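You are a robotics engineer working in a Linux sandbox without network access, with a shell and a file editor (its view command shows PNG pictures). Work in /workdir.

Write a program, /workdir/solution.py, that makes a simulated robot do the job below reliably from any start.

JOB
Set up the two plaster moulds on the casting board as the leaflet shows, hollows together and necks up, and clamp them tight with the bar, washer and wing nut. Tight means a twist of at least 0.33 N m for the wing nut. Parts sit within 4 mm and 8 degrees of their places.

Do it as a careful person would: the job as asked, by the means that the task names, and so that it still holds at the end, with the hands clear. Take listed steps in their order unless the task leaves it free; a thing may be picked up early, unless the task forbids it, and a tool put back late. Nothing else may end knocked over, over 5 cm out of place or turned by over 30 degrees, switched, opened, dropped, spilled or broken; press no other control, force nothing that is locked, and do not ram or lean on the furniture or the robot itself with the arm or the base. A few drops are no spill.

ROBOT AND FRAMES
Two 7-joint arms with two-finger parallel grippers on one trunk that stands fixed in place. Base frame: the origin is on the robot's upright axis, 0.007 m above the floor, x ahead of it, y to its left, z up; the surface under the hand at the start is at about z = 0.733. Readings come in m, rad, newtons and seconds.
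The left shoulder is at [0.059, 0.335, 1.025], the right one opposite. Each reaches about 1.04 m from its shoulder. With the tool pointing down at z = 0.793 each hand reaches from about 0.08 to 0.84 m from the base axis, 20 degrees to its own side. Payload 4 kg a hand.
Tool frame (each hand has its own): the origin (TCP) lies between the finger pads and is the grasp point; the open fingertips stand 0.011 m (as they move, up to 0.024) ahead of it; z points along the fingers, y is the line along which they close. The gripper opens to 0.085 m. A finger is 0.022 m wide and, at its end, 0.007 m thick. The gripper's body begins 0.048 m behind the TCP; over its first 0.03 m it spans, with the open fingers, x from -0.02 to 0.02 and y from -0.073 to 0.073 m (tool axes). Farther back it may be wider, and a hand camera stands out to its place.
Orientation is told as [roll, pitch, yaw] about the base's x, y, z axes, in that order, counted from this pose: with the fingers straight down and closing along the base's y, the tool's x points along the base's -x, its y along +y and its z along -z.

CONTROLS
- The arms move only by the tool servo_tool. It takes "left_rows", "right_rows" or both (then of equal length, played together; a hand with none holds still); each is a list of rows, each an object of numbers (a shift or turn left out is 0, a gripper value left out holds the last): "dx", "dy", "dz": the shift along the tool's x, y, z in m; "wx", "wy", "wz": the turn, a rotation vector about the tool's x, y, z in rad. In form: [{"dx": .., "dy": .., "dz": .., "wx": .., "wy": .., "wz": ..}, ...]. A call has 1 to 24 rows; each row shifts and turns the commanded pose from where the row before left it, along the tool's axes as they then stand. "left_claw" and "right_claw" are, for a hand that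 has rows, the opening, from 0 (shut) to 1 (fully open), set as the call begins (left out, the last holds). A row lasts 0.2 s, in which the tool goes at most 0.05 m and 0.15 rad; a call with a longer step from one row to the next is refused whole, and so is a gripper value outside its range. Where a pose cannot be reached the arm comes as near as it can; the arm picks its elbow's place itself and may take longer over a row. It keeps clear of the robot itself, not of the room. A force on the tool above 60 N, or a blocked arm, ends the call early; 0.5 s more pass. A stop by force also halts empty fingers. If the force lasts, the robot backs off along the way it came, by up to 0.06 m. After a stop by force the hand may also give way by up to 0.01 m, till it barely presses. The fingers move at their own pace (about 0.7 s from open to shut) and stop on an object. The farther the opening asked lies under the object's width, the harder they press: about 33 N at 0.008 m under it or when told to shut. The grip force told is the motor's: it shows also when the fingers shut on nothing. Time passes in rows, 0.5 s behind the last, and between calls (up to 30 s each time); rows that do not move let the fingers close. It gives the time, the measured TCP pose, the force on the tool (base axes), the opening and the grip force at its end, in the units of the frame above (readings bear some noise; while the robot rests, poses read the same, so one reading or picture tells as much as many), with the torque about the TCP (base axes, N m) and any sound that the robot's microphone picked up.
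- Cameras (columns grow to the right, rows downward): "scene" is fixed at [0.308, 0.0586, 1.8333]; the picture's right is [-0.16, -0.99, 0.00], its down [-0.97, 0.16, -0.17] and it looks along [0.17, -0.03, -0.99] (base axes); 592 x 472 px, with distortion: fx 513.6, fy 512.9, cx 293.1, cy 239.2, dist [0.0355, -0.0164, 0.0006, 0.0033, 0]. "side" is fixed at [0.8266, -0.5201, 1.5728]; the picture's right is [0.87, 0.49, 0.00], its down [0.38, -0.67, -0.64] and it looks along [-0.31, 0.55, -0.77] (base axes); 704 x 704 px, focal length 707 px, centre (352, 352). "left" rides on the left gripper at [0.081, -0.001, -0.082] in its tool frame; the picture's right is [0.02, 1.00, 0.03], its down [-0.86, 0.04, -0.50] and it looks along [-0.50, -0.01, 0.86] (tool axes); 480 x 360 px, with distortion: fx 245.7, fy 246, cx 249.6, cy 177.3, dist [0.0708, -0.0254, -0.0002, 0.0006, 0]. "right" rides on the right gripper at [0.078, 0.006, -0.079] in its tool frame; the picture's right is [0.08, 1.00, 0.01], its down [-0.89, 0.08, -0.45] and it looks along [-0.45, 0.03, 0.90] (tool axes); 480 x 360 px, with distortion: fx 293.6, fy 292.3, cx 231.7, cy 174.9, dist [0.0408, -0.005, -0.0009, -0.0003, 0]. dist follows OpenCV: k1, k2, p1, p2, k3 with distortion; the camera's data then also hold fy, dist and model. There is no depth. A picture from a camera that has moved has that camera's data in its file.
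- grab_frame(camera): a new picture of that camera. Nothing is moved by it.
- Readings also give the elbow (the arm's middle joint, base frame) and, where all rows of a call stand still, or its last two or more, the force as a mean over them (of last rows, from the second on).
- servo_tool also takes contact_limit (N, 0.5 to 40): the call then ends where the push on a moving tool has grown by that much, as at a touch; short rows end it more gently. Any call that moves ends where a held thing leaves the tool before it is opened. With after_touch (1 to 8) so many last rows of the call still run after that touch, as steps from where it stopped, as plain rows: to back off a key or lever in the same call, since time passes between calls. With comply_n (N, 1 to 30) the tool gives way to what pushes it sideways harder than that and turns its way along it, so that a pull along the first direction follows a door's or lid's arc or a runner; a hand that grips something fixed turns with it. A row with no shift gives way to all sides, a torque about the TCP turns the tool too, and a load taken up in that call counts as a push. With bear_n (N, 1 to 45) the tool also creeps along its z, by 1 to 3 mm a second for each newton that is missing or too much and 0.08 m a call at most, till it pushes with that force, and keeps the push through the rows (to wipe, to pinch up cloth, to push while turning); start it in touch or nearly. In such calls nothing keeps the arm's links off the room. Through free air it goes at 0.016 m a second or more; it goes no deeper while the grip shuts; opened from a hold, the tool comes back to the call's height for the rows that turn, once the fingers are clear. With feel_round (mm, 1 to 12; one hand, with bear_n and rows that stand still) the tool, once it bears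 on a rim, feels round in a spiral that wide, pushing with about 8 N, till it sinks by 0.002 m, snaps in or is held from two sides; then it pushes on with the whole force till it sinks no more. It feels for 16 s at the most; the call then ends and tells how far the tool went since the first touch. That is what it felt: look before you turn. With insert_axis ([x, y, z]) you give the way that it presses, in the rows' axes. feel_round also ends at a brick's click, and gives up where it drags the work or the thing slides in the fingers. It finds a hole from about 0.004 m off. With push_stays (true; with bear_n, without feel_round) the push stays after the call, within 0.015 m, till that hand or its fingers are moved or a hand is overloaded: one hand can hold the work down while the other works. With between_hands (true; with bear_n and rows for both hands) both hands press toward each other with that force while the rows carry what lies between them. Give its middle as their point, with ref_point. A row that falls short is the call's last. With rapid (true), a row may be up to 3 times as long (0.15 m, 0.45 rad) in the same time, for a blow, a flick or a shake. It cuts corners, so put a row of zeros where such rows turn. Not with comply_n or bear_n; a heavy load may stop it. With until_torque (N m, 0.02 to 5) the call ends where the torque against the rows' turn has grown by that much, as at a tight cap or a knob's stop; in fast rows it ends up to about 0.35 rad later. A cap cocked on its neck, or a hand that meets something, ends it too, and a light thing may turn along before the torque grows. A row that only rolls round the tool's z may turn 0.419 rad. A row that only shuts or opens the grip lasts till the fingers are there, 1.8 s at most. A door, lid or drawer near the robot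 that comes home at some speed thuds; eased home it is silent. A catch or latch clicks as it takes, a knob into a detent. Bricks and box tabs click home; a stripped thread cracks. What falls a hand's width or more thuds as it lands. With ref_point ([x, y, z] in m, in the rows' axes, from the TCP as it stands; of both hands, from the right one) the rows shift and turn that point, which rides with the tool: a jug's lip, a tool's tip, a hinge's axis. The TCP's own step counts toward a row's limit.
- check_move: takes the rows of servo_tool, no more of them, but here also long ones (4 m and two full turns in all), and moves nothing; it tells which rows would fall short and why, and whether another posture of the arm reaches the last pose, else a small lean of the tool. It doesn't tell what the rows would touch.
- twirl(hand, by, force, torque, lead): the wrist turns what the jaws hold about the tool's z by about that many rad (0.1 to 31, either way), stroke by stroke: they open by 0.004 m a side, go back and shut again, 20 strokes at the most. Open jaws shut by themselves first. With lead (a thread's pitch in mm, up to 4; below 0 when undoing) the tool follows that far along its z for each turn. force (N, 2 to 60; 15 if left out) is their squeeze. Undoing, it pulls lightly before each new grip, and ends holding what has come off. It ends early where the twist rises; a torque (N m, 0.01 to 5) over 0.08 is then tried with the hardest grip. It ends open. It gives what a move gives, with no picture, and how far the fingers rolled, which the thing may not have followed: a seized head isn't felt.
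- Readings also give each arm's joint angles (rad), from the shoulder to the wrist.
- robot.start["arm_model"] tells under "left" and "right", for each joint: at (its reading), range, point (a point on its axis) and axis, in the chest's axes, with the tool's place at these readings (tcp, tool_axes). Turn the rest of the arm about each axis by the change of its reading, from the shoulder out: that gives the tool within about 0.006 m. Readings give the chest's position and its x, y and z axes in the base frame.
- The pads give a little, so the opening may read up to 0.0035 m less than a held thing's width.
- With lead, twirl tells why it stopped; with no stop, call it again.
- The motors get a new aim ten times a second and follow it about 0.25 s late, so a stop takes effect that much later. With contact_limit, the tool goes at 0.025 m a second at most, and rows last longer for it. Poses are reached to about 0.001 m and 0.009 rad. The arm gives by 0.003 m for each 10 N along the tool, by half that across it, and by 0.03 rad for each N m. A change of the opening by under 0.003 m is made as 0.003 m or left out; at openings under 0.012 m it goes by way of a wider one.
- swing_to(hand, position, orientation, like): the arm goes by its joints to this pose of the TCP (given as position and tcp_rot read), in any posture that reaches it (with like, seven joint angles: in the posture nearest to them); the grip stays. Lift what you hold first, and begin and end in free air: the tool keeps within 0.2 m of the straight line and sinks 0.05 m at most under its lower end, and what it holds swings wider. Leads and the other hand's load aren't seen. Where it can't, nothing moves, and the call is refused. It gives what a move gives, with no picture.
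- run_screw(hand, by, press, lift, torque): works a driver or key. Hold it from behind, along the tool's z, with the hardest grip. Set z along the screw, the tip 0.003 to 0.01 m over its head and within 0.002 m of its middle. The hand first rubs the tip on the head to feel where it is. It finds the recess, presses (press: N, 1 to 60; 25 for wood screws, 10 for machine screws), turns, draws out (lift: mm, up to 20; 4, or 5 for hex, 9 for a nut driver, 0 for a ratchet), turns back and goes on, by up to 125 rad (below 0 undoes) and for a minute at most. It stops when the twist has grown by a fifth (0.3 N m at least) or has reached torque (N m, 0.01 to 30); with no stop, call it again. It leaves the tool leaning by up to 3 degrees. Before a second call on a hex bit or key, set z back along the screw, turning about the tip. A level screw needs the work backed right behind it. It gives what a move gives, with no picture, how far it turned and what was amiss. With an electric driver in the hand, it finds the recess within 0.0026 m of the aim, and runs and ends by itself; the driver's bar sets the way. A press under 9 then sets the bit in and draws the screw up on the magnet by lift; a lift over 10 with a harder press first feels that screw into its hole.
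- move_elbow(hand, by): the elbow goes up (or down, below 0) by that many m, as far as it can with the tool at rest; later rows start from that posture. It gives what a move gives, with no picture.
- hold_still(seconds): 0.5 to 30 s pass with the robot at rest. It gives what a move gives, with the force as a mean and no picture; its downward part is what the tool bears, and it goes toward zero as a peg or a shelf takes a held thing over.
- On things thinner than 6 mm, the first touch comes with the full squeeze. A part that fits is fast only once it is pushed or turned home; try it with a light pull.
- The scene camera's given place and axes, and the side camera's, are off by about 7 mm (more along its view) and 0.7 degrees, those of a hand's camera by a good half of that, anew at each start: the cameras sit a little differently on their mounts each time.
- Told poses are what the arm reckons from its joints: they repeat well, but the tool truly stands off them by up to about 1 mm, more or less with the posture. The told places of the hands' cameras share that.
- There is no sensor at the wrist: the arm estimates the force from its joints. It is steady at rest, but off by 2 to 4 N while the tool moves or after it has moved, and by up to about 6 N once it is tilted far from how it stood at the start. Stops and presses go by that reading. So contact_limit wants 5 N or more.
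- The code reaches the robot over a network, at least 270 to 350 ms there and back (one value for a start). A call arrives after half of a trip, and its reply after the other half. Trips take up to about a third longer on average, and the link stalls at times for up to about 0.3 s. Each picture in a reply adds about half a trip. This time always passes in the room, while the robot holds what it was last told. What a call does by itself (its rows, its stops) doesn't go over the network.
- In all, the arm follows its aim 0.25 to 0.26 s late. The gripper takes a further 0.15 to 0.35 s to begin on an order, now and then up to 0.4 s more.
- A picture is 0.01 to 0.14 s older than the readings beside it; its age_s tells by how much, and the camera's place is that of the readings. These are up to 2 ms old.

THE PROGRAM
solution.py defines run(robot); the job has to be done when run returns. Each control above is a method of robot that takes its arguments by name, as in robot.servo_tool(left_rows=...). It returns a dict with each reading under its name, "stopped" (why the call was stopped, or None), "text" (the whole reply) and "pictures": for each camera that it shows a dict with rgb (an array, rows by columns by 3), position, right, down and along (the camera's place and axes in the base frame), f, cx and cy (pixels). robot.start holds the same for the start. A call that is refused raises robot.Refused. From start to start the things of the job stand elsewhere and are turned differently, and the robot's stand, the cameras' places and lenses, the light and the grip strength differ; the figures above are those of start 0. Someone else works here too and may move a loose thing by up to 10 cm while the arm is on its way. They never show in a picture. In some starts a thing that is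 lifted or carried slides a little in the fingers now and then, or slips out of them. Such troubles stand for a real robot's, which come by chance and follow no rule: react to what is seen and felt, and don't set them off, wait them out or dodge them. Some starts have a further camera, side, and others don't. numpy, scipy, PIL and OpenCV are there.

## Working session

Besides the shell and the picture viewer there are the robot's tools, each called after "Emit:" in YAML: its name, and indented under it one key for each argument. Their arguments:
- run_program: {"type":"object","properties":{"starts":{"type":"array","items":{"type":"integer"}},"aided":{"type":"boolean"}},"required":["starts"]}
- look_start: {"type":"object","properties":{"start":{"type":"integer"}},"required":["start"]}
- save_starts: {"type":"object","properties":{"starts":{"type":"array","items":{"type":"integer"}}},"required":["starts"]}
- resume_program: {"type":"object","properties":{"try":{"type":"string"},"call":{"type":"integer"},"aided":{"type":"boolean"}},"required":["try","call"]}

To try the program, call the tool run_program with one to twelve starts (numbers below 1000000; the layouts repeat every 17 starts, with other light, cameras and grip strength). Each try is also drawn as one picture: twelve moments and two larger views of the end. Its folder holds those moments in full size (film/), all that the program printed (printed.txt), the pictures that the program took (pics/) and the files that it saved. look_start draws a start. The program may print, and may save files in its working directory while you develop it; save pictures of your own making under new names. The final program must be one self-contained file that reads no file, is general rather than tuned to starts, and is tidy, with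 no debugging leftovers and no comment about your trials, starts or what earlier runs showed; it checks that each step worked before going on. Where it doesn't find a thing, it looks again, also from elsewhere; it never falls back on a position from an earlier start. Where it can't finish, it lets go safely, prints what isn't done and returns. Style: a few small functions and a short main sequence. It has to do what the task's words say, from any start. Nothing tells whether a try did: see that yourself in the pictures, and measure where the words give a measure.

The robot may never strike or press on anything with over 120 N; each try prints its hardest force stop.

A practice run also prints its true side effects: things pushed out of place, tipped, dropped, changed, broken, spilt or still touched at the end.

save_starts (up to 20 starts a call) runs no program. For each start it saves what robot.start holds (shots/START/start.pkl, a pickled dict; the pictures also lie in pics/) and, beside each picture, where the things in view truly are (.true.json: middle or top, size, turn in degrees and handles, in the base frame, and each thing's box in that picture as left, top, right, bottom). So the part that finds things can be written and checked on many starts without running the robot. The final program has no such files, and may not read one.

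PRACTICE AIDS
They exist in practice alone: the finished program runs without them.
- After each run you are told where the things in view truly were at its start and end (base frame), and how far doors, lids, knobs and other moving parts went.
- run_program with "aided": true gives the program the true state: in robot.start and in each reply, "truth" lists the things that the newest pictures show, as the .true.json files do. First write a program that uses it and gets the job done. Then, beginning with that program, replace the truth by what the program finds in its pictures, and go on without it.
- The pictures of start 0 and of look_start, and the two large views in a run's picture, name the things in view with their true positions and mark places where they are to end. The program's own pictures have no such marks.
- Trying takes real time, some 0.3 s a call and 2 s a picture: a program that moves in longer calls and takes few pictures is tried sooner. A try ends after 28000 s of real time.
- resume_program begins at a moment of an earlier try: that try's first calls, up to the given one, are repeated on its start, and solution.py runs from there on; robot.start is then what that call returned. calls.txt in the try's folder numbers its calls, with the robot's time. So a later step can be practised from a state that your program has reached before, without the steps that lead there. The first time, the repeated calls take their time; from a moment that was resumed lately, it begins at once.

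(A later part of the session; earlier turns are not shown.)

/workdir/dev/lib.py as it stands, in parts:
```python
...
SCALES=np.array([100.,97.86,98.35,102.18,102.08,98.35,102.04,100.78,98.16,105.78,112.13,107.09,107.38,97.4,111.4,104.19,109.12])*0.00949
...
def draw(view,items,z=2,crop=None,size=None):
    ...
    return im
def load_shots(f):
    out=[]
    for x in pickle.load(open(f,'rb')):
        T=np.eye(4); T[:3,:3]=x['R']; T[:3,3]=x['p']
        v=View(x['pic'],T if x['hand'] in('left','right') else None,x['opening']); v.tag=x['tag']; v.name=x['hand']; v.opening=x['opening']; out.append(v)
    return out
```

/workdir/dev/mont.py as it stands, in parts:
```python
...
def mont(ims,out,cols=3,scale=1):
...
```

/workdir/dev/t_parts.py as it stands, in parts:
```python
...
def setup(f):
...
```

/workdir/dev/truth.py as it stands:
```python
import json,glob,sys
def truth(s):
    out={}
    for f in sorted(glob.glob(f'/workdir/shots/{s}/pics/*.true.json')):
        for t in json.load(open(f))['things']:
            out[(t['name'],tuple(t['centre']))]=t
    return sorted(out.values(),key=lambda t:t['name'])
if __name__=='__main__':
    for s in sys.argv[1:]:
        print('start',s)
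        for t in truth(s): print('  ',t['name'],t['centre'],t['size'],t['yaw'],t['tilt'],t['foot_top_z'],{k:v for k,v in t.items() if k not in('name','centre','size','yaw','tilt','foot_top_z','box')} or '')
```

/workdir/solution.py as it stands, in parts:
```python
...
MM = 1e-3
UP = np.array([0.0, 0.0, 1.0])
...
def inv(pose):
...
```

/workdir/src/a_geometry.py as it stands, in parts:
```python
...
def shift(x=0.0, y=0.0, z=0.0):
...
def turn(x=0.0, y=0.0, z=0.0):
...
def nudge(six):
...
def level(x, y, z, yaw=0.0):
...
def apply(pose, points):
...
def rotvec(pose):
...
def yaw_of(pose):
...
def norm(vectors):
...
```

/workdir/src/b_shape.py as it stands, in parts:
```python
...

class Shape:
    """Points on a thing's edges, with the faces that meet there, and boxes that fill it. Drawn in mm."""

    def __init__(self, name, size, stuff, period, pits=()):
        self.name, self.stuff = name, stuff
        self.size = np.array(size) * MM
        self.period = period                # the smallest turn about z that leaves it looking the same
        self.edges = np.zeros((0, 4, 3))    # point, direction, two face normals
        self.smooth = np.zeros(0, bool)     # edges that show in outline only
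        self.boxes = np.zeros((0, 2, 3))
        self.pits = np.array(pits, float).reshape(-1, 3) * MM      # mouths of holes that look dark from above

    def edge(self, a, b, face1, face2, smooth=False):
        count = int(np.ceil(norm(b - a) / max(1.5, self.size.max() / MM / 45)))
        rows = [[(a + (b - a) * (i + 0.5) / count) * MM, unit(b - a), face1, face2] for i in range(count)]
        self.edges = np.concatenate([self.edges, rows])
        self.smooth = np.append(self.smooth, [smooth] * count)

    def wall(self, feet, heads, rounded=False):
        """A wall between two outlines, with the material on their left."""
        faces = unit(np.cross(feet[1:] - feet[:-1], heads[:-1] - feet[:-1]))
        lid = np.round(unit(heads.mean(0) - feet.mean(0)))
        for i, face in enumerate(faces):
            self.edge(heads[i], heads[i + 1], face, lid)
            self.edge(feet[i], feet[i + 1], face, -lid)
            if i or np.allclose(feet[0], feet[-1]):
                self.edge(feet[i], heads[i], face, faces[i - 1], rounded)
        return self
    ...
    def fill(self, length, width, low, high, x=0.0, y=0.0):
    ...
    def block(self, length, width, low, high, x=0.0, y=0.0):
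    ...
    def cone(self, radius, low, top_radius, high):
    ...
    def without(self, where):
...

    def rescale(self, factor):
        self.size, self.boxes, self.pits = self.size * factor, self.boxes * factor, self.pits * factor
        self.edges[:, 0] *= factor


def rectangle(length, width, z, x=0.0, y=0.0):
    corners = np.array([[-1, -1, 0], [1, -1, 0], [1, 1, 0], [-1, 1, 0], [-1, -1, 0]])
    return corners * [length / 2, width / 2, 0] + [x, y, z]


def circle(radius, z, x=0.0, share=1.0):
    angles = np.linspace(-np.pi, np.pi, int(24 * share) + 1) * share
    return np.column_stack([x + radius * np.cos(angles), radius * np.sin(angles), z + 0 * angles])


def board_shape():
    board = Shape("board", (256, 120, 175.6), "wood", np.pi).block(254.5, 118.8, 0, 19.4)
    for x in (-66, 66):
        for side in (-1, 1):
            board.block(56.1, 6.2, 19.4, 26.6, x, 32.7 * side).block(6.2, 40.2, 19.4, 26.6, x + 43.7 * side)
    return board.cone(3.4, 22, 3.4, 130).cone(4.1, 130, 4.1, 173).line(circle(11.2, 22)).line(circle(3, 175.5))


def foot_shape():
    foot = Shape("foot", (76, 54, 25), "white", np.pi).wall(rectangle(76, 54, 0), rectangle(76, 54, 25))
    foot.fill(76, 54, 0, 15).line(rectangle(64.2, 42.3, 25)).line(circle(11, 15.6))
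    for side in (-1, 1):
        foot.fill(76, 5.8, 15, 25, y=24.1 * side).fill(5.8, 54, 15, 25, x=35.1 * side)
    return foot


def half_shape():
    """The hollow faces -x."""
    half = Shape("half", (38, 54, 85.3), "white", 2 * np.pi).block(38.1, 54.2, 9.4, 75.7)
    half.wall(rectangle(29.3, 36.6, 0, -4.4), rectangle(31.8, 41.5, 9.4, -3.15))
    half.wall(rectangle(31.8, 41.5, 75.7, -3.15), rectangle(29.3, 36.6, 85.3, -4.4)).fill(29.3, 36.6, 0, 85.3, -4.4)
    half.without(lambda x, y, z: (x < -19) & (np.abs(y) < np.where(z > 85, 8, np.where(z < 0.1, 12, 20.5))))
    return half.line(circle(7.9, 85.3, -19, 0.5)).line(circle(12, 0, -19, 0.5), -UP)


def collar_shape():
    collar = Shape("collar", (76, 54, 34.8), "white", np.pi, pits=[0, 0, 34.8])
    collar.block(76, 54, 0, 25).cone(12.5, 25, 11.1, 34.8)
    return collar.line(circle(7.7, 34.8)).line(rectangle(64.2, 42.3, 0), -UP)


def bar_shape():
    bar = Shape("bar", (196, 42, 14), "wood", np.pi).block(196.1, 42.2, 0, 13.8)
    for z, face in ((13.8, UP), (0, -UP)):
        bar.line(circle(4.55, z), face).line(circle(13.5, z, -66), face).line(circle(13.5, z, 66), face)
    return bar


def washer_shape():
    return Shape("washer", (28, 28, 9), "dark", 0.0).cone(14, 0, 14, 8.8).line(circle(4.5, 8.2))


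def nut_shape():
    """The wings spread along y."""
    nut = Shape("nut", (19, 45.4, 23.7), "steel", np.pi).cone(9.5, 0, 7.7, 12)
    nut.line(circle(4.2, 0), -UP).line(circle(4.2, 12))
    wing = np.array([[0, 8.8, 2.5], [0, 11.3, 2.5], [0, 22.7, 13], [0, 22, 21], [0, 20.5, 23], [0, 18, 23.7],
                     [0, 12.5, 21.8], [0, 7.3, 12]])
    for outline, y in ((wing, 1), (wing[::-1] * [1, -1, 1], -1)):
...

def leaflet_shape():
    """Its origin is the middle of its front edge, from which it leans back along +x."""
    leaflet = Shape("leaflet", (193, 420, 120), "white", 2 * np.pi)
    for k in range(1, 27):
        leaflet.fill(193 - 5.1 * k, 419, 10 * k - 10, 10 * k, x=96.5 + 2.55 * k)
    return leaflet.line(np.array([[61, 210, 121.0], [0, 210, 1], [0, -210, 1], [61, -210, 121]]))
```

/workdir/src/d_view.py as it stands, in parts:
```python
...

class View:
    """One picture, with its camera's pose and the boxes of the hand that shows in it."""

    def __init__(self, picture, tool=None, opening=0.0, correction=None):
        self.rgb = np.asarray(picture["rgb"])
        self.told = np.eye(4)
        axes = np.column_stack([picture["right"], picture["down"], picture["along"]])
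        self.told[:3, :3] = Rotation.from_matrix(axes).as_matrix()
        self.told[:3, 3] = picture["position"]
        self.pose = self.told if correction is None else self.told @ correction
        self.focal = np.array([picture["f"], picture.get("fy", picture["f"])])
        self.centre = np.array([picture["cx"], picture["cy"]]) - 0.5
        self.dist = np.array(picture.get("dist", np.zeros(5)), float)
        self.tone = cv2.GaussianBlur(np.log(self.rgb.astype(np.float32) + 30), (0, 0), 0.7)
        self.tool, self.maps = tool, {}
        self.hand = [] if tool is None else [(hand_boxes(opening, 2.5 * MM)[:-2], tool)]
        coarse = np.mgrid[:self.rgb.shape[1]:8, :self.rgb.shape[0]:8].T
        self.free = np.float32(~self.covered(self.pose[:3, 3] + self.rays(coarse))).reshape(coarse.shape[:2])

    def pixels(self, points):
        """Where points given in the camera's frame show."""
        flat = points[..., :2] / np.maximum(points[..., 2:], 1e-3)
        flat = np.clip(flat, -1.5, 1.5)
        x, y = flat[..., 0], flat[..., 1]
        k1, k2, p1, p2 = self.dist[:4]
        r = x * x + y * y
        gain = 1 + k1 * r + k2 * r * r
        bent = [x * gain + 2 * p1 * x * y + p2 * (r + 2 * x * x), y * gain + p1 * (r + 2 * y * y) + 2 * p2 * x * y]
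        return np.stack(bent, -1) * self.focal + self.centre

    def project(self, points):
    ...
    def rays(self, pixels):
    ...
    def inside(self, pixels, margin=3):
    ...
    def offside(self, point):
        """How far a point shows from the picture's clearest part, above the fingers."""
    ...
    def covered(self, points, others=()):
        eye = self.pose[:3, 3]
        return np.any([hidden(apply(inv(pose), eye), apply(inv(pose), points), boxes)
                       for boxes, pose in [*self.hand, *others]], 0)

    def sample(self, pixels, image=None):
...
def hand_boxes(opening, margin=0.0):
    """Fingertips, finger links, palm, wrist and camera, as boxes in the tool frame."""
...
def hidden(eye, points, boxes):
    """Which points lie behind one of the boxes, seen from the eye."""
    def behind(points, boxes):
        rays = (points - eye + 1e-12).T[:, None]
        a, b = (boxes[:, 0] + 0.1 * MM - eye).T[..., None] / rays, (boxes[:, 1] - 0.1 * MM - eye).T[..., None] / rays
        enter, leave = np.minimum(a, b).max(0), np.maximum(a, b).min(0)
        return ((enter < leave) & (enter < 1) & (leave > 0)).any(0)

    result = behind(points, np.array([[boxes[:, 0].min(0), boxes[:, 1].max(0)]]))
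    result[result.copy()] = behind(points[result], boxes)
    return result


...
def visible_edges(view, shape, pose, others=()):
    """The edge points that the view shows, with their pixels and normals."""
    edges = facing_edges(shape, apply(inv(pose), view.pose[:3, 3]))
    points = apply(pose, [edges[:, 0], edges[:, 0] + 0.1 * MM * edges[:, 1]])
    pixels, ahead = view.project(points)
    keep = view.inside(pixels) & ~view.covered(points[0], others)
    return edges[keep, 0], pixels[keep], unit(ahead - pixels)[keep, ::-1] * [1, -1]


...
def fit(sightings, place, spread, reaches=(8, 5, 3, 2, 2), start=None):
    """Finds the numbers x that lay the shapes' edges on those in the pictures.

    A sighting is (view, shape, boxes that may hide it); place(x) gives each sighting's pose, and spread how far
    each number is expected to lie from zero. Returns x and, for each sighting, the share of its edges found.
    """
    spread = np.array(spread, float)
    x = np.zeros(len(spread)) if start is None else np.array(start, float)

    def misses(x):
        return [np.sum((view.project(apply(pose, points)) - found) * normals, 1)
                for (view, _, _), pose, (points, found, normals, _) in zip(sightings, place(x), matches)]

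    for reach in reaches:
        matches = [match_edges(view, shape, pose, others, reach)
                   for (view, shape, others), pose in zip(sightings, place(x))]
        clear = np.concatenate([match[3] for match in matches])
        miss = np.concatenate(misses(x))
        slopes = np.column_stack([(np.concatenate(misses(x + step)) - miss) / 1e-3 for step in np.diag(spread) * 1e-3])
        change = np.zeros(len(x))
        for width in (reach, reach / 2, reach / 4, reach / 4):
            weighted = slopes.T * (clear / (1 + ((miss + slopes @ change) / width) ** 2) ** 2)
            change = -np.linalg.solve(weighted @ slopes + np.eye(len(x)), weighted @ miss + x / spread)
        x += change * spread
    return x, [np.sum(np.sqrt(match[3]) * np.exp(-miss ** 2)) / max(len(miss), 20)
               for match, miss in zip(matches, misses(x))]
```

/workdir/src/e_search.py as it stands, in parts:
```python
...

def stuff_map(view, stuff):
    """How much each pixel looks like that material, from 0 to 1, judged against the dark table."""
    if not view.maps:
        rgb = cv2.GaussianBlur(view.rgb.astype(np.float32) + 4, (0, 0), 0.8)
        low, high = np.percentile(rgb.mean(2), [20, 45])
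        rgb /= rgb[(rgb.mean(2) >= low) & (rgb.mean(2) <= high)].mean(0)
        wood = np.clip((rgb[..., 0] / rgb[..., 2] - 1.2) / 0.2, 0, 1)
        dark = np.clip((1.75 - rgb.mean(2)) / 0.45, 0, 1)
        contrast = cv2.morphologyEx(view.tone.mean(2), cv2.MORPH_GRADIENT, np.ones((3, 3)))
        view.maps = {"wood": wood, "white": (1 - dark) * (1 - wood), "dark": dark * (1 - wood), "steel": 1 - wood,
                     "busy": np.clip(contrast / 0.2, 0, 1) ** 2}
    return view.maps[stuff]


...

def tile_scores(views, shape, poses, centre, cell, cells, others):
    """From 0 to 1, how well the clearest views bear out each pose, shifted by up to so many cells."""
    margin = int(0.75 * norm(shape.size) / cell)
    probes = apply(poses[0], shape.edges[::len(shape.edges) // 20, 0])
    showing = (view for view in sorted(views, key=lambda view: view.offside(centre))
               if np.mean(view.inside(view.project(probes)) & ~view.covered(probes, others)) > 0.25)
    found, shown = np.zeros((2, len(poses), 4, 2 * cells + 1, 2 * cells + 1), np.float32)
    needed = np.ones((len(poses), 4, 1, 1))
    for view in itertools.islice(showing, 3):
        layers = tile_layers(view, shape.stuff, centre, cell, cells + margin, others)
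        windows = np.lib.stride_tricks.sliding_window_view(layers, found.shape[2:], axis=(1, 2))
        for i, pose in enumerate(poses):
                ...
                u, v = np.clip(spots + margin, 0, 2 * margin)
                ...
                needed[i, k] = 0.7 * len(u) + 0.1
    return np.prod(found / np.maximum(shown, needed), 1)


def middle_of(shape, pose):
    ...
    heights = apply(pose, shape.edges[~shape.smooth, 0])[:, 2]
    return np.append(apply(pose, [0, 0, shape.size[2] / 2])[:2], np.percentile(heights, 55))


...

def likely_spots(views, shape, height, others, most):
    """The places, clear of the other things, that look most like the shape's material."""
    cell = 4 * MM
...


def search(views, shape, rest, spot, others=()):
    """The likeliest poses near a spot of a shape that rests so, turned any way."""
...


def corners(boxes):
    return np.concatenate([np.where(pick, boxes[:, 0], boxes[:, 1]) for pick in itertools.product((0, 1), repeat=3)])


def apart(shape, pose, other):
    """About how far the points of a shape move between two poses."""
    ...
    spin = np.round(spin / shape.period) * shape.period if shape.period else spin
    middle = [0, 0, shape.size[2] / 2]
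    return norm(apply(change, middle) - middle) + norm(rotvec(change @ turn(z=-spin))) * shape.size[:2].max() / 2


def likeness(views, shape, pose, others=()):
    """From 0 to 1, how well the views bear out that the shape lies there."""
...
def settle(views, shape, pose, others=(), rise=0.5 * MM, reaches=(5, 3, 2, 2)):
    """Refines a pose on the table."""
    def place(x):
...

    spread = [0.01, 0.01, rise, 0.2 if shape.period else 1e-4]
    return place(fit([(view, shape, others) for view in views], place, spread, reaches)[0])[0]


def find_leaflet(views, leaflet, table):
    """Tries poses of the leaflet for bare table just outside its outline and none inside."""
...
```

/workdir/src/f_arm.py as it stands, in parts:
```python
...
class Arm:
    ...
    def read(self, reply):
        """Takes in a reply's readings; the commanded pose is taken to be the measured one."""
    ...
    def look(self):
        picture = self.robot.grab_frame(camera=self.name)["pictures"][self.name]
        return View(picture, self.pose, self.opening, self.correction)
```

```bash
cd /workdir && python3 - <<'E'
p='src/d_view.py'; s=open(p).read()
s=s.replace("[[boxes[:, 0].min(0), boxes[:, 1].max(0)]]","[[boxes[:, 0].min(0, initial=1), boxes[:, 1].max(0, initial=-1)]]")
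s=s.replace("keep = view.inside(pixels) & ~view.covered(points[0], others)",'keep = view.inside(pixels) & (~view.covered(points[0], others) | (shape.name == "fingers"))')
open(p,'w').write(s)
E
cd dev; python3 /tmp/v5.py
```

```text
1 l [ 0.01  0.11 -0.04 -0.93 -0.13  0.   -0.    0.15] 0.45
1 r [ 0.    0.54  0.08 -0.84 -0.15 -0.   -0.    0.06] 0.49
15 l [ 0.17  1.08 -0.13 -0.84  0.44 -0.   -0.   -0.29] 0.49
15 r [ 0.48  0.68  0.21 -0.55 -0.03 -0.   -0.   -0.44] 0.54
18 l [ 0.08  0.33  0.14 -0.76  0.35  0.   -0.    0.18] 0.49
18 r [ 0.7   0.38  0.14 -0.45  0.81  0.    0.   -0.08] 0.50
27 l [ 0.86  0.27  0.16 -0.4   0.4   0.    0.    0.07] 0.49
27 r [ 0.2   0.04  0.09 -0.81 -0.31  0.   -0.    0.01] 0.60
3 l [ 0.63 -0.82  0.32 -0.48  0.69  0.    0.    0.22] 0.48
3 r [-0.17 -0.23 -0.16 -0.85 -1.32  0.   -0.    0.14] 0.32
5 l [ 0.17 -0.7   0.24 -0.64 -0.61  0.   -0.    0.01] 0.45
5 r [ 0.38 -1.2   0.17 -0.57  0.    0.   -0.    0.02] 0.30
11 l [ 0.13 -1.26 -0.12 -0.86 -1.44  0.   -0.    0.08] 0.58
11 r [ 0.24 -0.97  0.   -0.73 -1.31  0.   -0.   -0.14] 0.49
16 l [ 0.81  0.11  0.4  -0.28 -0.03 -0.   -0.   -0.07] 0.39
16 r [ 0.45  0.29  0.17 -0.65  0.03  0.    0.   -0.26] 0.56
23 l [ 0.26  0.21  0.07 -0.7  -0.12  0.   -0.   -0.22] 0.54
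23 r [-0.26  0.09 -0.19 -1.05 -0.66 -0.   -0.   -0.01] 0.61
31 l [-0.4   0.22 -0.37 -1.09 -0.41 -0.   -0.   -0.1 ] 0.31
31 r [-0.48  0.14 -0.15 -1.09 -0.46 -0.   -0.    0.06] 0.49
8 l [ 0.22  0.31  0.04 -0.71  0.11  0.   -0.    0.04] 0.57
8 r [-0.1   0.22  0.12 -0.79 -0.37 -0.   -0.    0.24] 0.45
9 l [ 0.51  0.23  0.3  -0.53 -0.02  0.    0.   -0.07] 0.56
9 r [ 0.01  0.29  0.1  -0.71 -0.29 -0.   -0.   -0.04] 0.43
[ 0.18  0.21  0.1  -0.72 -0.13  0.   -0.    0.01] [ 0.2   0.02  0.07 -0.72 -0.2   0.   -0.   -0.02] [0.35 0.58 0.18 0.21 0.57 0.   0.   0.16]
```

```bash
cd /workdir/dev && cat > /tmp/v6.py <<'E'
import sys; sys.path.insert(0,'/workdir/dev')
from t_parts import *
ims=[]
for f in sorted(glob.glob('/workdir/runs/00[67]*/shots.pkl')):
    s,V,P,LP,SH,T=setup(f); sc=SH['half'].size[0]/.038
    for t in T:
        if t['name']!='mould half': continue
        p=level(*t['centre'][:2],P[2,3],np.radians(t['yaw']))
        for v in V:
            e=apply(inv(p),v.pose[:3,3])-[-.019,0,.04]; c=apply(p,np.array([[-.019,0,.0],[-.019,0,.085]]))
            if v.inside(v.project(c),25).all() and not v.covered(c).any():
                ims.append((-e[0]/norm(e)**2*v.focal[0],v,p,SH['half'],sc))
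ims.sort(key=lambda a:-a[0]); out=[]
for _,v,p,sh,sc in ims[:4]:
    p=settle([v],sh,p)
    y,z=np.meshgrid(np.arange(-30,30,1/8),np.arange(90,-5,-1/8))
    im=v.sample(v.project(apply(p,np.stack([0*y-19.05,y,z],-1)*MM*sc)),v.rgb[:,:,::-1].copy())
    im=cv2.normalize(np.maximum(im,np.percentile(im,25)),None,0,255,cv2.NORM_MINMAX).astype(np.uint8)
    im[::80,::4]=(0,0,255); im[::4,::80]=(0,0,255); out.append(im)
mont(out,'/tmp/a.png',4,1)
E
python3 /tmp/v6.py
```

```text
(no output)
```

View /tmp/a.png

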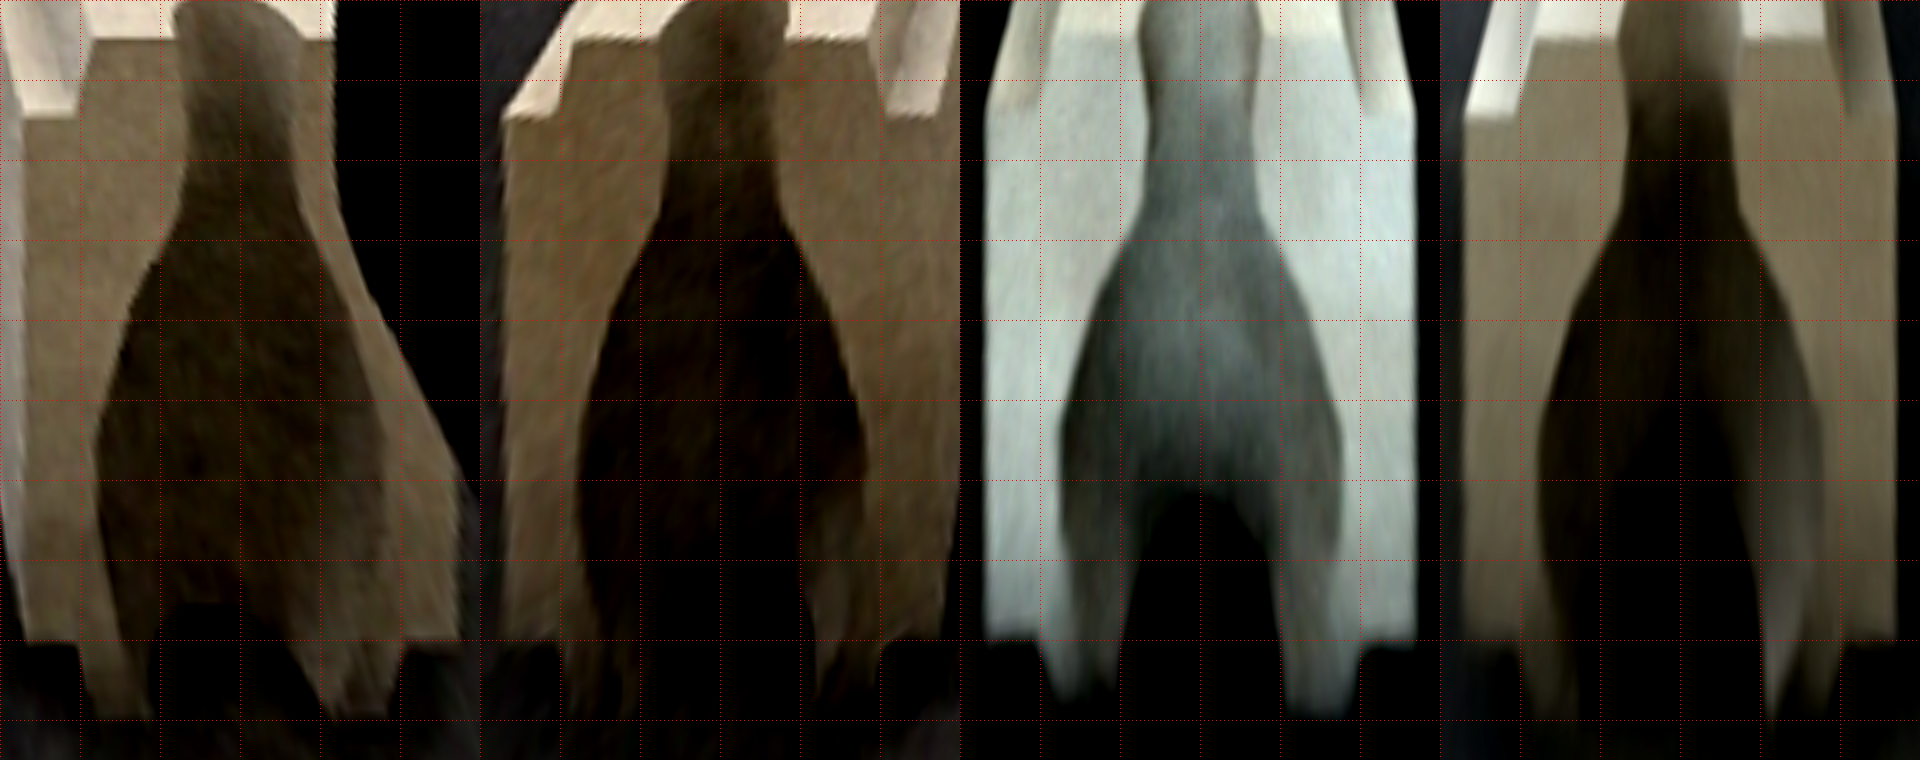

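```bash
cd /workdir && python3 - <<'E'
p='src/b_shape.py'; s=open(p).read()
a=s.index('class Shape'); b=s.index('    def edge(')
s=s[:a]+'''class Shape:
    """Points on a thing's edges, with the faces that meet there, and boxes that fill it. Drawn in mm."""

    def __init__(self, name, size, stuff, period, rests=(), pits=()):
        self.name, self.stuff = name, stuff
        self.size = np.array(size) * MM
        self.period = period                # the smallest turn about z that leaves it looking the same
        self.rests = [turn(*np.radians(rest)) for rest in [(0, 0), *rests]]     # how it can lie on the table
        self.pits = np.array(pits, float).reshape(-1, 3) * MM                   # mouths of holes that look dark
        self.edges = np.zeros((0, 4, 3))    # point, direction, two face normals
        self.smooth = np.zeros(0, bool)     # edges that show in outline only
        self.boxes = np.zeros((0, 2, 3))
        self.pinches = []

    def pinch(self, yaw, width, height, bite, cost=0.0):
        """It can be held across y, turned by yaw, at this height, with the fingertips up to bite beyond."""
        self.pinches.append((yaw, np.array([width, height, bite]) * MM, cost))
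        return self

'''+s[b:]
a=s.index('    def rescale'); b=s.index('def rectangle')
s=s[:a]+'''    def rescale(self, factor):
        for lengths in (self.size, self.boxes, self.pits, self.edges[:, 0], *(pinch[1] for pinch in self.pinches)):
            lengths *= factor

    def middle(self, pose):
        return apply(pose, [0, 0, self.size[2] / 2])


class Thing:
    """A shape at a pose."""

    def __init__(self, shape, pose):
        self.shape, self.pose = shape, pose

    def middle(self):
        return self.shape.middle(self.pose)


'''+s[b:]
a=s.index('def foot_shape'); b=s.index('def leaflet_shape')
s=s[:a]+'''def foot_shape():
    foot = Shape("mould foot", (76, 54, 25), "white", np.pi, BLOCK_RESTS)
    foot.wall(rectangle(76, 54, 0), rectangle(76, 54, 25)).line(rectangle(64.2, 42.3, 25)).line(circle(11, 15.6))
    for side in (-1, 1):
        foot.fill(76, 5.8, 15, 25, y=24.1 * side).fill(5.8, 54, 15, 25, x=35.1 * side)
    return foot.fill(76, 54, 0, 15).pinch(0, 54, 18, 8).pinch(np.pi / 2, 76, 18, 8, cost=0.5)


def half_shape():
    """The hollow faces -x."""
    half = Shape("mould half", (38, 54, 85.3), "white", 2 * np.pi, [*BLOCK_RESTS, (0, -90), (-90, 0)])
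    half.block(38.1, 54.2, 9.4, 75.7).fill(29.3, 36.6, 0, 85.3, -4.4)
    half.wall(rectangle(29.3, 36.6, 0, -4.4), rectangle(31.8, 41.5, 9.4, -3.15))
    half.wall(rectangle(31.8, 41.5, 75.7, -3.15), rectangle(29.3, 36.6, 85.3, -4.4))
    half.without(lambda x, y, z: (x < -19) & (np.abs(y) < np.where(z > 85, 8, np.where(z < 0.1, 12, 20.5))))
    half.line(circle(7.9, 85.3, -19, 0.5)).line(circle(12, 0, -19, 0.5), -UP)
    vase = ((12, 0), (15, 10), (17.3, 22), (17.8, 34), (13.7, 51), (7.5, 63), (6.5, 74), (7.9, 85.3))
    for side in (-1, 1):
        half.line(np.array([[-19.05, radius * side, z] for radius, z in vase]), np.array([-1, 0, 0]))
    for height, cost in ((64, 0.0), (42, 0.3), (21, 0.5)):
        half.pinch(0, 54.2, height, 10, cost)
    return half.pinch(np.pi / 2, 38.1, 64, 10, cost=0.5)


def collar_shape():
    collar = Shape("mould collar", (76, 54, 34.8), "white", np.pi, BLOCK_RESTS, pits=[0, 0, 34.8])
    collar.block(76, 54, 0, 25).cone(12.5, 25, 11.1, 34.8).line(circle(7.7, 34.8)).line(rectangle(64.2, 42.3, 0), -UP)
    return collar.pinch(0, 54, 14, 10).pinch(np.pi / 2, 76, 14, 10, cost=0.5)


def bar_shape():
    bar = Shape("clamp bar", (196, 42, 14), "wood", np.pi).block(196.1, 42.2, 0, 13.8)
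    for z, face in ((13.8, UP), (0, -UP)):
        bar.line(circle(4.55, z), face).line(circle(13.5, z, -66), face).line(circle(13.5, z, 66), face)
    return bar.pinch(0, 42.2, 8, 5.5)


def washer_shape():
    washer = Shape("washer", (28, 28, 9), "dark", 0.0, [(0, 90)]).cone(14, 0, 14, 8.8).line(circle(4.5, 8.2))
    for yaw in np.arange(8) * np.pi / 8:
        washer.pinch(yaw, 27.5, 5, 3.3)
    return washer.line(circle(4.5, 0), -UP)


def nut_shape():
    """The wings spread along y."""
    nut = Shape("wing nut", (19, 45.4, 23.7), "steel", np.pi, [(0, 115)]).cone(9.5, 0, 7.7, 12)
    nut.line(circle(4.2, 0), -UP).line(circle(4.2, 12))
    wing = np.array([[0, 8.8, 2.5], [0, 11.3, 2.5], [0, 22.7, 13], [0, 22, 21], [0, 20.5, 23], [0, 18, 23.7],
                     [0, 12.5, 21.8], [0, 7.3, 12]])
    for outline, y in ((wing, 1), (wing[::-1] * [1, -1, 1], -1)):
        nut.wall(outline - [2, 0, 0], outline + [2, 0, 0], rounded=True)
        nut.fill(4, 9, 13, 21.5, y=17.2 * y).fill(4, 8.5, 8.5, 15, y=13.3 * y).fill(4, 6, 4, 12, y=9.8 * y)
    return nut.pinch(0, 45.4, 17, 8)


def finger_shape():
    """The edges of the open fingers that the hand's camera sees, in the tool frame."""
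    fingers = Shape("fingers", (22, 30, 38), "dark", np.pi)
    for side in (-1, 1):
        for line in ([[-10.85, 42.6, -24], [-10.85, 42.6, 7]], [[-8, 42.6, 11.15], [8, 42.6, 11.15]]):
            fingers.line(np.array(line) * [1, side, 1], np.array([0, -side, 0]))
        for line in ([[11, 44.05, -24], [11, 44.05, 7]], [[11, 49.25, 7], [11, 49.25, -26.15], [11, 44.3, -26.15]]):
            fingers.line(np.array(line) * [1, side, 1], np.array([1, 0, 0]))
    return fingers


'''+s[b:]
s=s.replace('class Shape:','BLOCK_RESTS = [(0, 90), (90, 0), (0, 180)]\n\n\nclass Shape:').replace('Shape("board"','Shape("casting board"')
s+='''def corners(boxes):
    return np.stack([np.where(pick, boxes[:, 0], boxes[:, 1]) for pick in itertools.product((0, 1), repeat=3)], 1)


'''
open(p,'w').write(s)

p='src/d_view.py'; s=open(p).read()
a=s.index('class View'); b=s.index('    def pixels')
s=s[:a]+'''class View:
    """One picture of a hand's camera, with the camera's pose and the hand that shows in it."""

    def __init__(self, picture, arm):
        self.rgb = np.asarray(picture["rgb"])
        self.told = shift(*picture["position"])
        axes = np.column_stack([picture["right"], picture["down"], picture["along"]])
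        self.told[:3, :3] = Rotation.from_matrix(axes).as_matrix()
        self.arm, self.pose = arm, self.told @ arm.correction
        self.focal = np.array([picture["f"], picture.get("fy", picture["f"])])
        self.centre = np.array([picture["cx"], picture["cy"]]) - 0.5
        self.dist = np.array(picture.get("dist", np.zeros(5)), float)
        self.tone = cv2.GaussianBlur(np.log(self.rgb.astype(np.float32) + 30), (0, 0), 0.7)
        self.tool, self.hand, self.maps = arm.pose, hand_boxes(arm.opening, 2.5 * MM)[:7], {}
        coarse = np.mgrid[:self.rgb.shape[1]:8, :self.rgb.shape[0]:8].T
        self.free = np.float32(~self.covered(self.pose[:3, 3] + self.rays(coarse))).reshape(coarse.shape[:2])

'''+s[b:]
s=s.replace("for boxes, pose in [*self.hand, *others]], 0)\n","""for boxes, pose in [(self.hand, self.tool), *((t.shape.boxes, t.pose) for t in others)]], 0)

    def shows(self, shape, pose, others=()):
        \"\"\"The share of a shape that is in the picture and not behind other things.\"\"\"
        probes = apply(pose, shape.edges[::len(shape.edges) // 40, 0])
        inside = self.inside(self.project(probes))
        return np.mean(inside & ~self.covered(probes, others)) if inside.any() else 0.0
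""")
s=s.replace("boxes that may hide it","things that may hide it")
open(p,'w').write(s)

p='src/e_search.py'; s=open(p).read()
s=s.replace('''    probes = apply(poses[0], shape.edges[::len(shape.edges) // 20, 0])
    showing = (view for view in sorted(views, key=lambda view: view.offside(centre))
               if np.mean(view.inside(view.project(probes)) & ~view.covered(probes, others)) > 0.25)
''','').replace("for view in itertools.islice(showing, 3):","for view in clearest(views, shape, poses[0], others):")
s=s.replace('''def tile_scores(''','''def clearest(views, shape, pose, others):
    """Up to three views that show the place best."""
    ranked = sorted(views, key=lambda view: view.offside(pose[:3, 3]))
    return list(itertools.islice((view for view in ranked if view.shows(shape, pose, others) > 0.3), 3))


def tile_scores(''')
s=s.replace("return np.append(apply(pose, [0, 0, shape.size[2] / 2])[:2], np.percentile(heights, 55))","return np.append(shape.middle(pose)[:2], np.percentile(heights, 55))")
a=s.index('def likely_spots'); b=s.index('def search')
s=s[:a]+'''def likely_spots(views, shape, table, others, most):
    """The places, clear of the other things, where something of the shape's size and material stands out."""
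    cell, small = 4 * MM, shape.stuff in ("dark", "steel")
    grid = np.mgrid[0.12:0.92:cell, -0.72:0.72:cell, :1].T[0] + UP * (table + (5 * MM if small else 18 * MM))
    total, count = np.zeros((2, *grid.shape[:2]), np.float32)
    for view in views:
        pixels = view.project(grid)
        shown = view.inside(pixels)
        shown[shown.copy()] = ~view.covered(2 * grid[shown] - view.pose[:3, 3], others)
        shown = cv2.erode(np.float32(shown), np.ones((3, 3)))
        total += shown * view.sample(pixels, stuff_map(view, "busy" if small else shape.stuff))
        count += shown
    width = np.median(shape.size) / 3 / cell
    near, around = (cv2.GaussianBlur(total, (0, 0), w) / (cv2.GaussianBlur(count, (0, 0), w) + doubt)
                    for w, doubt in ((width, 0.5), (2.5 * width, 0.01)))
    likely = near - around
    peaks = (likely == cv2.dilate(likely, np.ones((int(4 * width) | 1,) * 2))) & (likely > (0.02 if small else 0.08))
    return grid[peaks][np.argsort(-likely[peaks])[:most]]


'''+s[b:]
a=s.index('def corners'); b=s.index('def apart')
s=s[:a]+s[b:]
s=s.replace('''    middle = [0, 0, shape.size[2] / 2]
    return norm(apply(change, middle) - middle) + norm(rotvec(change @ turn(z=-spin))) * shape.size[:2].max() / 2
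''','''    swung = norm(rotvec(change @ turn(z=-spin))) * shape.size[:2].max() / 2
    return norm(shape.middle(pose) - shape.middle(other)) + swung
''')
s=s.replace('''    spread = [0.01, 0.01, rise, 0.2 if shape.period else 1e-4]
    return place(fit([(view, shape, others) for view in views], place, spread, reaches)[0])[0]
''','''    views = clearest(views, shape, pose, others)
    spread = [0.01, 0.01, rise, 0.2 if shape.period or pose[2, 2] < 0.9 else 1e-4]
    return place(fit([(view, shape, others) for view in views], place, spread, reaches)[0])[0] if views else pose


def resting(shape, rest, height):
    """The pose in which a shape, turned so, lies at that height with its middle over the origin."""
    return shift(*-shape.middle(rest)[:2], height - apply(rest, shape.edges[:, 0])[:, 2].min()) @ rest


def overlap(thing, other):
    """Whether much of the thing lies inside the other one's outer bounds."""
    points = apply(inv(other.pose) @ thing.pose, thing.shape.edges[::4, 0])
    low, high = other.shape.boxes[:, 0].min(0), other.shape.boxes[:, 1].max(0)
    return np.all((points > low - [0, 0, 0.02]) & (points < high + [0, 0, 0.02]), 1).mean() > 0.1


def find_things(views, wanted, table, others):
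    """Finds as many of the wanted shapes on the table as the views show."""
    found = []
    for stuff in ("wood", "white", "steel", "dark"):
        shapes, known, guesses = [s for s in dict.fromkeys(wanted) if s.stuff == stuff], others + found, []
        count = sum(shape.stuff == stuff for shape in wanted)
        for spot in likely_spots(views, shapes[0], table, known, count + 5) if shapes else ():
            here = []
            for shape, rest in sorted(((s, rest) for s in shapes for rest in s.rests), key=lambda pair: -pair[1][2, 2]):
                if rest[2, 2] > 0.99 or count == 1 or max((guess[0] for guess in here), default=0) < 0.55:
                    for pose in search(views, shape, resting(shape, rest, table), spot, known):
                        pose = settle(views, shape, pose, known)
                        here.append((likeness(views, shape, pose, known), Thing(shape, pose)))
            guesses += here
        for score, thing in sorted(guesses, key=lambda guess: -guess[0]):
            missing = wanted.count(thing.shape) > sum(other.shape is thing.shape for other in found)
            if score > LIKELY and missing and not any(overlap(thing, other) for other in others + found):
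                thing.score = score
                found.append(thing)
    return found
''')
s=s.replace("def stuff_map","LIKELY = 0.33       # the likeness from which a thing counts as seen\n\n\ndef stuff_map",1)
s=s.replace("    return np.prod(found / np.maximum(shown, needed), 1)","    return np.prod(np.minimum(found / np.maximum(shown, needed) * np.reshape([1, 1.1, 1.1, 2], (4, 1, 1)), 1), 1)")
open(p,'w').write(s)
p='src/f_arm.py'; s=open(p).read()
s=s.replace("View(picture, self.pose, self.opening, self.correction)","View(picture, self)")
open(p,'w').write(s)
p='dev/lib.py'; s=open(p).read()
a=s.index('def load_shots')
s=s[:a]+'''class FakeArm:
    def __init__(self,name): self.name=name; self.correction=np.eye(4); self.side=1 if name=='left' else -1
def load_shots(f):
    out=[]; arms={n:FakeArm(n) for n in('left','right')}
    for x in pickle.load(open(f,'rb')):
        T=np.eye(4); T[:3,:3]=x['R']; T[:3,3]=x['p']; a=arms[x['hand']]; a.pose=T; a.opening=x['opening']
        v=View(x['pic'],a); v.tag=x['tag']; v.name=x['hand']; v.opening=x['opening']; v.truth=x.get('truth'); out.append(v)
    return out
'''
open(p,'w').write(s)
E
cat >> src/e_search.py <<'E'
def find_board(views, board):
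    """The board's pose, roughly, while the table's height and the cameras' exact places aren't known yet."""
    poses = [settle(views, board, pose, rise=0.02, reaches=(8, 6, 4, 3))
             for spot in likely_spots(views, board, ROUGH_TABLE, (), 4) for rise in (-0.012, 0.012)
             for pose in search(views, board, shift(z=ROUGH_TABLE + rise), spot)]
    score, pose = max(((likeness(views, board, pose), pose) for pose in poses), key=lambda p: p[0], default=(0, None))
    return pose if score > 0.25 else None


def calibrate(views, arms, board, pose):
    """Fits the cameras' places on the hands to the board and the open fingers.

    Returns the board's pose, its size against the drawing, and the share of its edges that was found.
    """
    def place(x):
        for arm, six in zip(arms, x[5:17].reshape(2, 6)):
            arm.correction = nudge(six)
        for view, slack in zip(views, x[17:].reshape(-1, 3)):
            view.pose = shift(*slack) @ view.told @ view.arm.correction
        tools = [shift(*slack) @ view.tool for view, slack in zip(views, x[17:].reshape(-1, 3))]
        return [pose @ level(*x[:4]) @ np.diag([1 + x[4]] * 3 + [1])] * len(views) + tools

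    sightings = [(view, shape, ()) for shape in (board, finger_shape()) for view in views]
    spread = [0.01, 0.01, 0.015, 0.1, 0.07] + ([3 * MM] * 3 + [0.006] * 3) * 2 + [0.15 * MM] * 3 * len(views)
    x, shares = fit(sightings, place, spread, (14, 10, 8, 6, 4, 3, 2, 2))
    place(x)
    return pose @ level(*x[:4]), 1 + x[4], np.mean(shares[:len(views)])


E
sed -i 's/^LIKELY = 0.33 .*/&\nROUGH_TABLE = 0.735/' src/e_search.py
cd dev && cat > t_parts.py <<'E'
from lib import *
NAMES={'washer':'thrust washer'}
def setup(f):
    s=int(f.split('start')[1].split('/')[0]); V=load_shots(f); arms=sorted({v.arm for v in V},key=lambda a:a.name)
    SH={k:globals()[k+'_shape']() for k in 'board foot half collar bar washer nut'.split()}
    SV=[v for v in V if v.tag=='survey']; P=find_board(SV,SH['board'])
    P,sc,q=calibrate([v for v in V if v.tag=='calib']+[v for v in SV if v.offside(P[:3,3])<0.45],arms,SH['board'],P)
    for v in V: v.pose=v.told@v.arm.correction
    for h in SH.values(): h.rescale(sc)
    leaf=leaflet_shape(); LP=find_leaflet([v for v in V if v.tag in('survey','calib')],leaf,P[2,3])
    T={}
    for v in V[:8]:
        for t in v.truth: T[(t['name'],round(t['centre'][0]*100),round(t['centre'][1]*100))]=t
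    return s,V,Thing(SH['board'],P),Thing(leaf,LP),SH,list(T.values()),sc,q
def err(t,T):
    tt=min([x for x in T if x['name']==NAMES.get(t.shape.name,t.shape.name)],key=lambda x:norm(t.middle()[:2]-x['centre'][:2]))
    per=t.shape.period or 1e-3; dy=yaw_of(t.pose)-np.radians(tt['yaw'])
    if t.shape.name=='wing nut': dy-=np.pi/2; per=2*np.pi
    return norm(t.middle()[:2]-tt['centre'][:2])*1000,abs(np.degrees((dy+per/2)%per-per/2))
if __name__=='__main__':
  for f in sorted(glob.glob('/workdir/runs/00[67]*/shots.pkl')):
    if len(sys.argv)>1 and f.split('start')[1].split('/')[0] not in sys.argv[1:]: continue
    t0=time.time(); s,V,B,L,SH,T,sc,q=setup(f); SV=[v for v in V if v.tag=='survey']+[v for v in V if v.tag=='calib'][:3]; t1=time.time()
    tb=[t for t in T if t['name']=='casting board'][0]
    F=find_things(SV,[SH[k] for k in 'foot foot half half half half collar collar bar washer nut'.split()],B.pose[2,3],[B,L])
    print(s,(B.pose[:3,3]-[*tb['centre'][:2],tb['foot_top_z'][0]])*1000,'sc %.2f%% q%.2f'%((sc-SCALES[s%17])*100,q),len(F),' '.join(f"{t.shape.name.split()[-1][0]}{t.score:.2f}"+('' if e[0]<3 and e[1]<4 else '(!%.0f %.0f)'%e) for t in F for e in [err(t,T)]),'%.0f %.0fs'%(t1-t0,time.time()-t1),flush=True)
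E
export OMP_NUM_THREADS=1 OPENBLAS_NUM_THREADS=1; (python3 t_parts.py 1 15 18 27 3 5 > /tmp/o1 2>&1 &  python3 t_parts.py 11 16 23 31 8 9 >/tmp/o2 2>&1; wait); cat /tmp/o1 /tmp/o2
```

```text
1 [ 0.68  0.34 -0.08] sc 0.08% q0.79 11 b0.86 f0.90 f0.90 h0.83 c0.81 h0.79 h0.77 h0.74 c0.68 n0.75 w0.60 4 33s
15 [0.13 0.13 0.63] sc -0.46% q0.67 11 b0.85 h0.82 h0.73 f0.72 h0.70 c0.70 h0.68 c0.67(!3 0) f0.63 n0.56(!4 1) w0.49 4 37s
18 [-0.31  0.11  1.34] sc -0.31% q0.71 11 b0.86 h0.84 f0.80 h0.80 h0.80 h0.80 c0.78 f0.75 c0.68 n0.68 w0.68 4 32s
27 [-0.28  0.23 -0.17] sc 0.01% q0.76 11 b0.82 h0.81 h0.80 f0.74 f0.70 c0.69 h0.68 c0.67 h0.66 n0.69 w0.55 4 29s
3 [ 0.18 -0.1  -0.57] sc 0.38% q0.76 11 b0.82 f0.92 f0.89 h0.83 h0.82 h0.82 h0.80 c0.74 c0.71 n0.66 w0.57 4 30s
5 [-0.41 -0.91  2.35] sc 0.81% q0.70 10 b0.80 f0.75 h0.73 c0.68 f0.66 c0.64 h0.62(!3 1) h0.60 n0.74 w0.71 4 34s
11 [0.06 0.67 1.11] sc -0.11% q0.73 11 b0.85 f0.86 f0.78 c0.70 c0.67 h0.64 h0.51 h0.50 h0.46 n0.71 w0.66 4 39s
16 [-0.98  0.57 -1.68] sc 0.35% q0.76 11 b0.84 f0.87 h0.82 f0.81 c0.80 c0.78 h0.73 h0.69 h0.69 n0.74 w0.59 4 29s
23 [-0.2  -0.3  -0.45] sc 0.07% q0.78 11 b0.88 f0.87 f0.86 h0.79 h0.77 h0.76 c0.75 h0.73 c0.73 n0.74 w0.50 4 31s
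31 [-0.25  0.48  1.03] sc -0.20% q0.73 11 b0.86 h0.83 h0.82 c0.80 f0.79 f0.78 c0.78 h0.70 h0.67 n0.70 w0.74 4 30s
8 [-0.01 -0.   -0.04] sc 0.09% q0.81 11 b0.86 f0.84 h0.79 f0.78 h0.77 h0.74 c0.65 c0.59 h0.59(!4 0) n0.72 w0.63 4 31s
9 [ 0.55 -0.3   0.1 ] sc 0.37% q0.79 11 b0.83 f0.91 f0.89 c0.87 h0.84 c0.81 h0.80 h0.79 h0.77 n0.78 w0.79 4 27s
```

```bash
cd /workdir && python3 - <<'E'
p='src/e_search.py'; s=open(p).read()
s=s.replace('''    x, shares = fit(sightings, place, spread, (14, 10, 8, 6, 4, 3, 2, 2))
''','''    x, _ = fit(sightings[:len(views)], place, spread, (14, 10, 8, 6, 4, 3, 2))
    x, shares = fit(sightings, place, spread, (3, 3, 2, 2), start=x)
''')
open(p,'w').write(s)
E
cd dev; export OMP_NUM_THREADS=1 OPENBLAS_NUM_THREADS=1; (python3 t_parts.py 15 18 5 3 > /tmp/o1 2>&1 &  python3 -m cProfile -s tottime t_parts.py 11 16 31 >/tmp/o2 2>&1; wait); cat /tmp/o1; head -22 /tmp/o2 | cut -c1-150
```

```text
15 [ 0.16 -0.07 -1.35] sc 0.53% q0.74 11 b0.49(!931 83) h0.81 c0.77 h0.74 f0.74 h0.73 h0.71 f0.66 c0.66(!3 1) n0.57 w0.53 5 40s
18 [-0.3   0.04  0.14] sc 0.11% q0.77 11 b0.86 h0.84 h0.82 c0.81 h0.80 f0.80 h0.80 f0.78 c0.68 n0.72 w0.67 4 32s
3 [ 0.18 -0.1  -0.58] sc 0.38% q0.76 11 b0.82 f0.92 f0.89 h0.83 h0.83 h0.82 h0.80 c0.74 c0.71 n0.66 w0.57 5 30s
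5 [-0.54 -0.95 -0.07] sc 0.22% q0.81 10 b0.83 h0.77 f0.76 f0.75 c0.68 h0.66 c0.65 h0.60 n0.76 w0.79 4 35s
11 [-0.07  0.57 -0.22] sc 0.15% q0.80 11 b0.85 f0.87 f0.78 c0.70 c0.68 h0.64 h0.51 h0.50 h0.46 n0.74 w0.64 4 44s
16 [-0.91  0.54 -1.09] sc 0.34% q0.78 11 b0.83 f0.87 h0.83 f0.81 c0.79 c0.79 h0.72 h0.69 h0.68 n0.73 w0.60 5 32s
31 [-0.23  0.45  0.64] sc -0.06% q0.74 11 b0.86 h0.83 h0.82 c0.80 f0.79 f0.78 c0.78 h0.71 h0.66 n0.70 w0.74 4 35s
         21602416 function calls (21586902 primitive calls) in 124.042 seconds

   Ordered by: internal time

   ncalls  tottime  percall  cumtime  percall filename:lineno(function)
  1570480   56.117    0.000   56.117    0.000 {method 'reduce' of 'numpy.ufunc' objects}
   275726   17.292    0.000   66.182    0.000 <string>:327(behind)
    70238    7.397    0.000    8.620    0.000 <string>:265(pixels)
   398250    6.418    0.000    6.490    0.000 <string>:42(apply)
      813    3.789    0.005   93.623    0.115 <string>:474(tile_scores)
    20421    3.277    0.000    3.277    0.000 {remap}
   290207    2.112    0.000    4.435    0.000 _linalg.py:557(inv)
     1905    1.868    0.001    6.689    0.004 <string>:427(direction_maps)
    25709    1.764    0.000   12.822    0.000 <string>:451(tile_marks)
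   137863    1.581    0.000   68.817    0.000 <string>:325(hidden)
    30307    0.926    0.000    5.083    0.000 <string>:338(facing_edges)
   184301    0.858    0.000    1.088    0.000 _methods.py:98(_clip)
    15255    0.786    0.000    0.786    0.000 {dilate}
    74075    0.766    0.000    0.838    0.000 shape_base.py:380(stack)
```

```bash
cd /workdir && sed -i 's/rays = (points - eye + 1e-12).T\[:, None\]/rays = np.ascontiguousarray((points - eye + 1e-12).T)[:, None]/' src/d_view.py && python3 - <<'E'
p='/workdir/src/d_view.py'; s=open(p).read()
s=s.replace('''        a, b = (boxes[:, 0] + 0.1 * MM - eye).T[..., None] / rays, (boxes[:, 1] - 0.1 * MM - eye).T[..., None] / rays
''','''        a, b = np.ascontiguousarray((boxes + [[0.1 * MM], [-0.1 * MM]] - eye).transpose(1, 2, 0))[..., None] / rays
''')
open(p,'w').write(s)
E
cd dev; cat > /tmp/v7.py <<'E'
import sys; sys.path.insert(0,'/workdir/dev')
from t_parts import *
ims=[]
for f,k,n in (('006_start15','bar',6),('006_start5','foot',13),('007_start11','foot',13)):
    s,V,B,L,SH,T,sc,q=setup(f'/workdir/runs/{f}/shots.pkl'); SV=[v for v in V if v.tag=='survey']+[v for v in V if v.tag=='calib'][:3]
    t0=time.time(); sp=likely_spots(SV,SH[k],B.pose[2,3],[B,L],30)
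    for t in T:
        if t['name'] in (['clamp bar'] if k=='bar' else ['mould half']):
            d=norm(sp[:,:2]-t['centre'][:2]); sh=SH[t['name'].split()[1]]; p=level(*t['centre'][:2],B.pose[2,3],np.radians(t['yaw']))
            vs=clearest(SV,sh,p,[B,L]); l=likeness(SV,sh,p,[B,L])
            print(s,t['centre'],'rank',d.argmin(),'off %.0f'%(d.min()*1000),'%.2f'%l,np.array([likeness([v],sh,p,[B,L]) for v in vs]))
            if l<.55 or d.min()>.02 or d.argmin()>=n: ims+=[draw(v,[(sh,p)],z=4,crop=60,size=320) for v in vs]
mont(ims,'/tmp/a.png',6,1)
E
python3 /tmp/v7.py
```

```text
15 [0.276, -0.229, 0.743] rank 8 off 27 0.78 [0.76 0.21 0.23]
5 [0.443, 0.06, 0.777] rank 6 off 14 0.51 [0.64 0.51 0.38]
5 [0.299, 0.246, 0.777] rank 7 off 36 0.59 [0.67 0.6  0.52]
5 [0.547, -0.142, 0.777] rank 4 off 5 0.64 [0.81 0.26 0.4 ]
5 [0.604, 0.073, 0.777] rank 5 off 22 0.60 [0.62 0.57 0.57]
11 [0.46, 0.386, 0.787] rank 6 off 37 0.45 [0.48 0.43]
11 [0.493, 0.264, 0.787] rank 11 off 8 0.51 [0.45 0.76 0.28]
11 [0.432, -0.22, 0.787] rank 7 off 29 0.51 [0.51 0.53 0.41]
11 [0.58, -0.323, 0.787] rank 5 off 17 0.64 [0.81 0.15]
```

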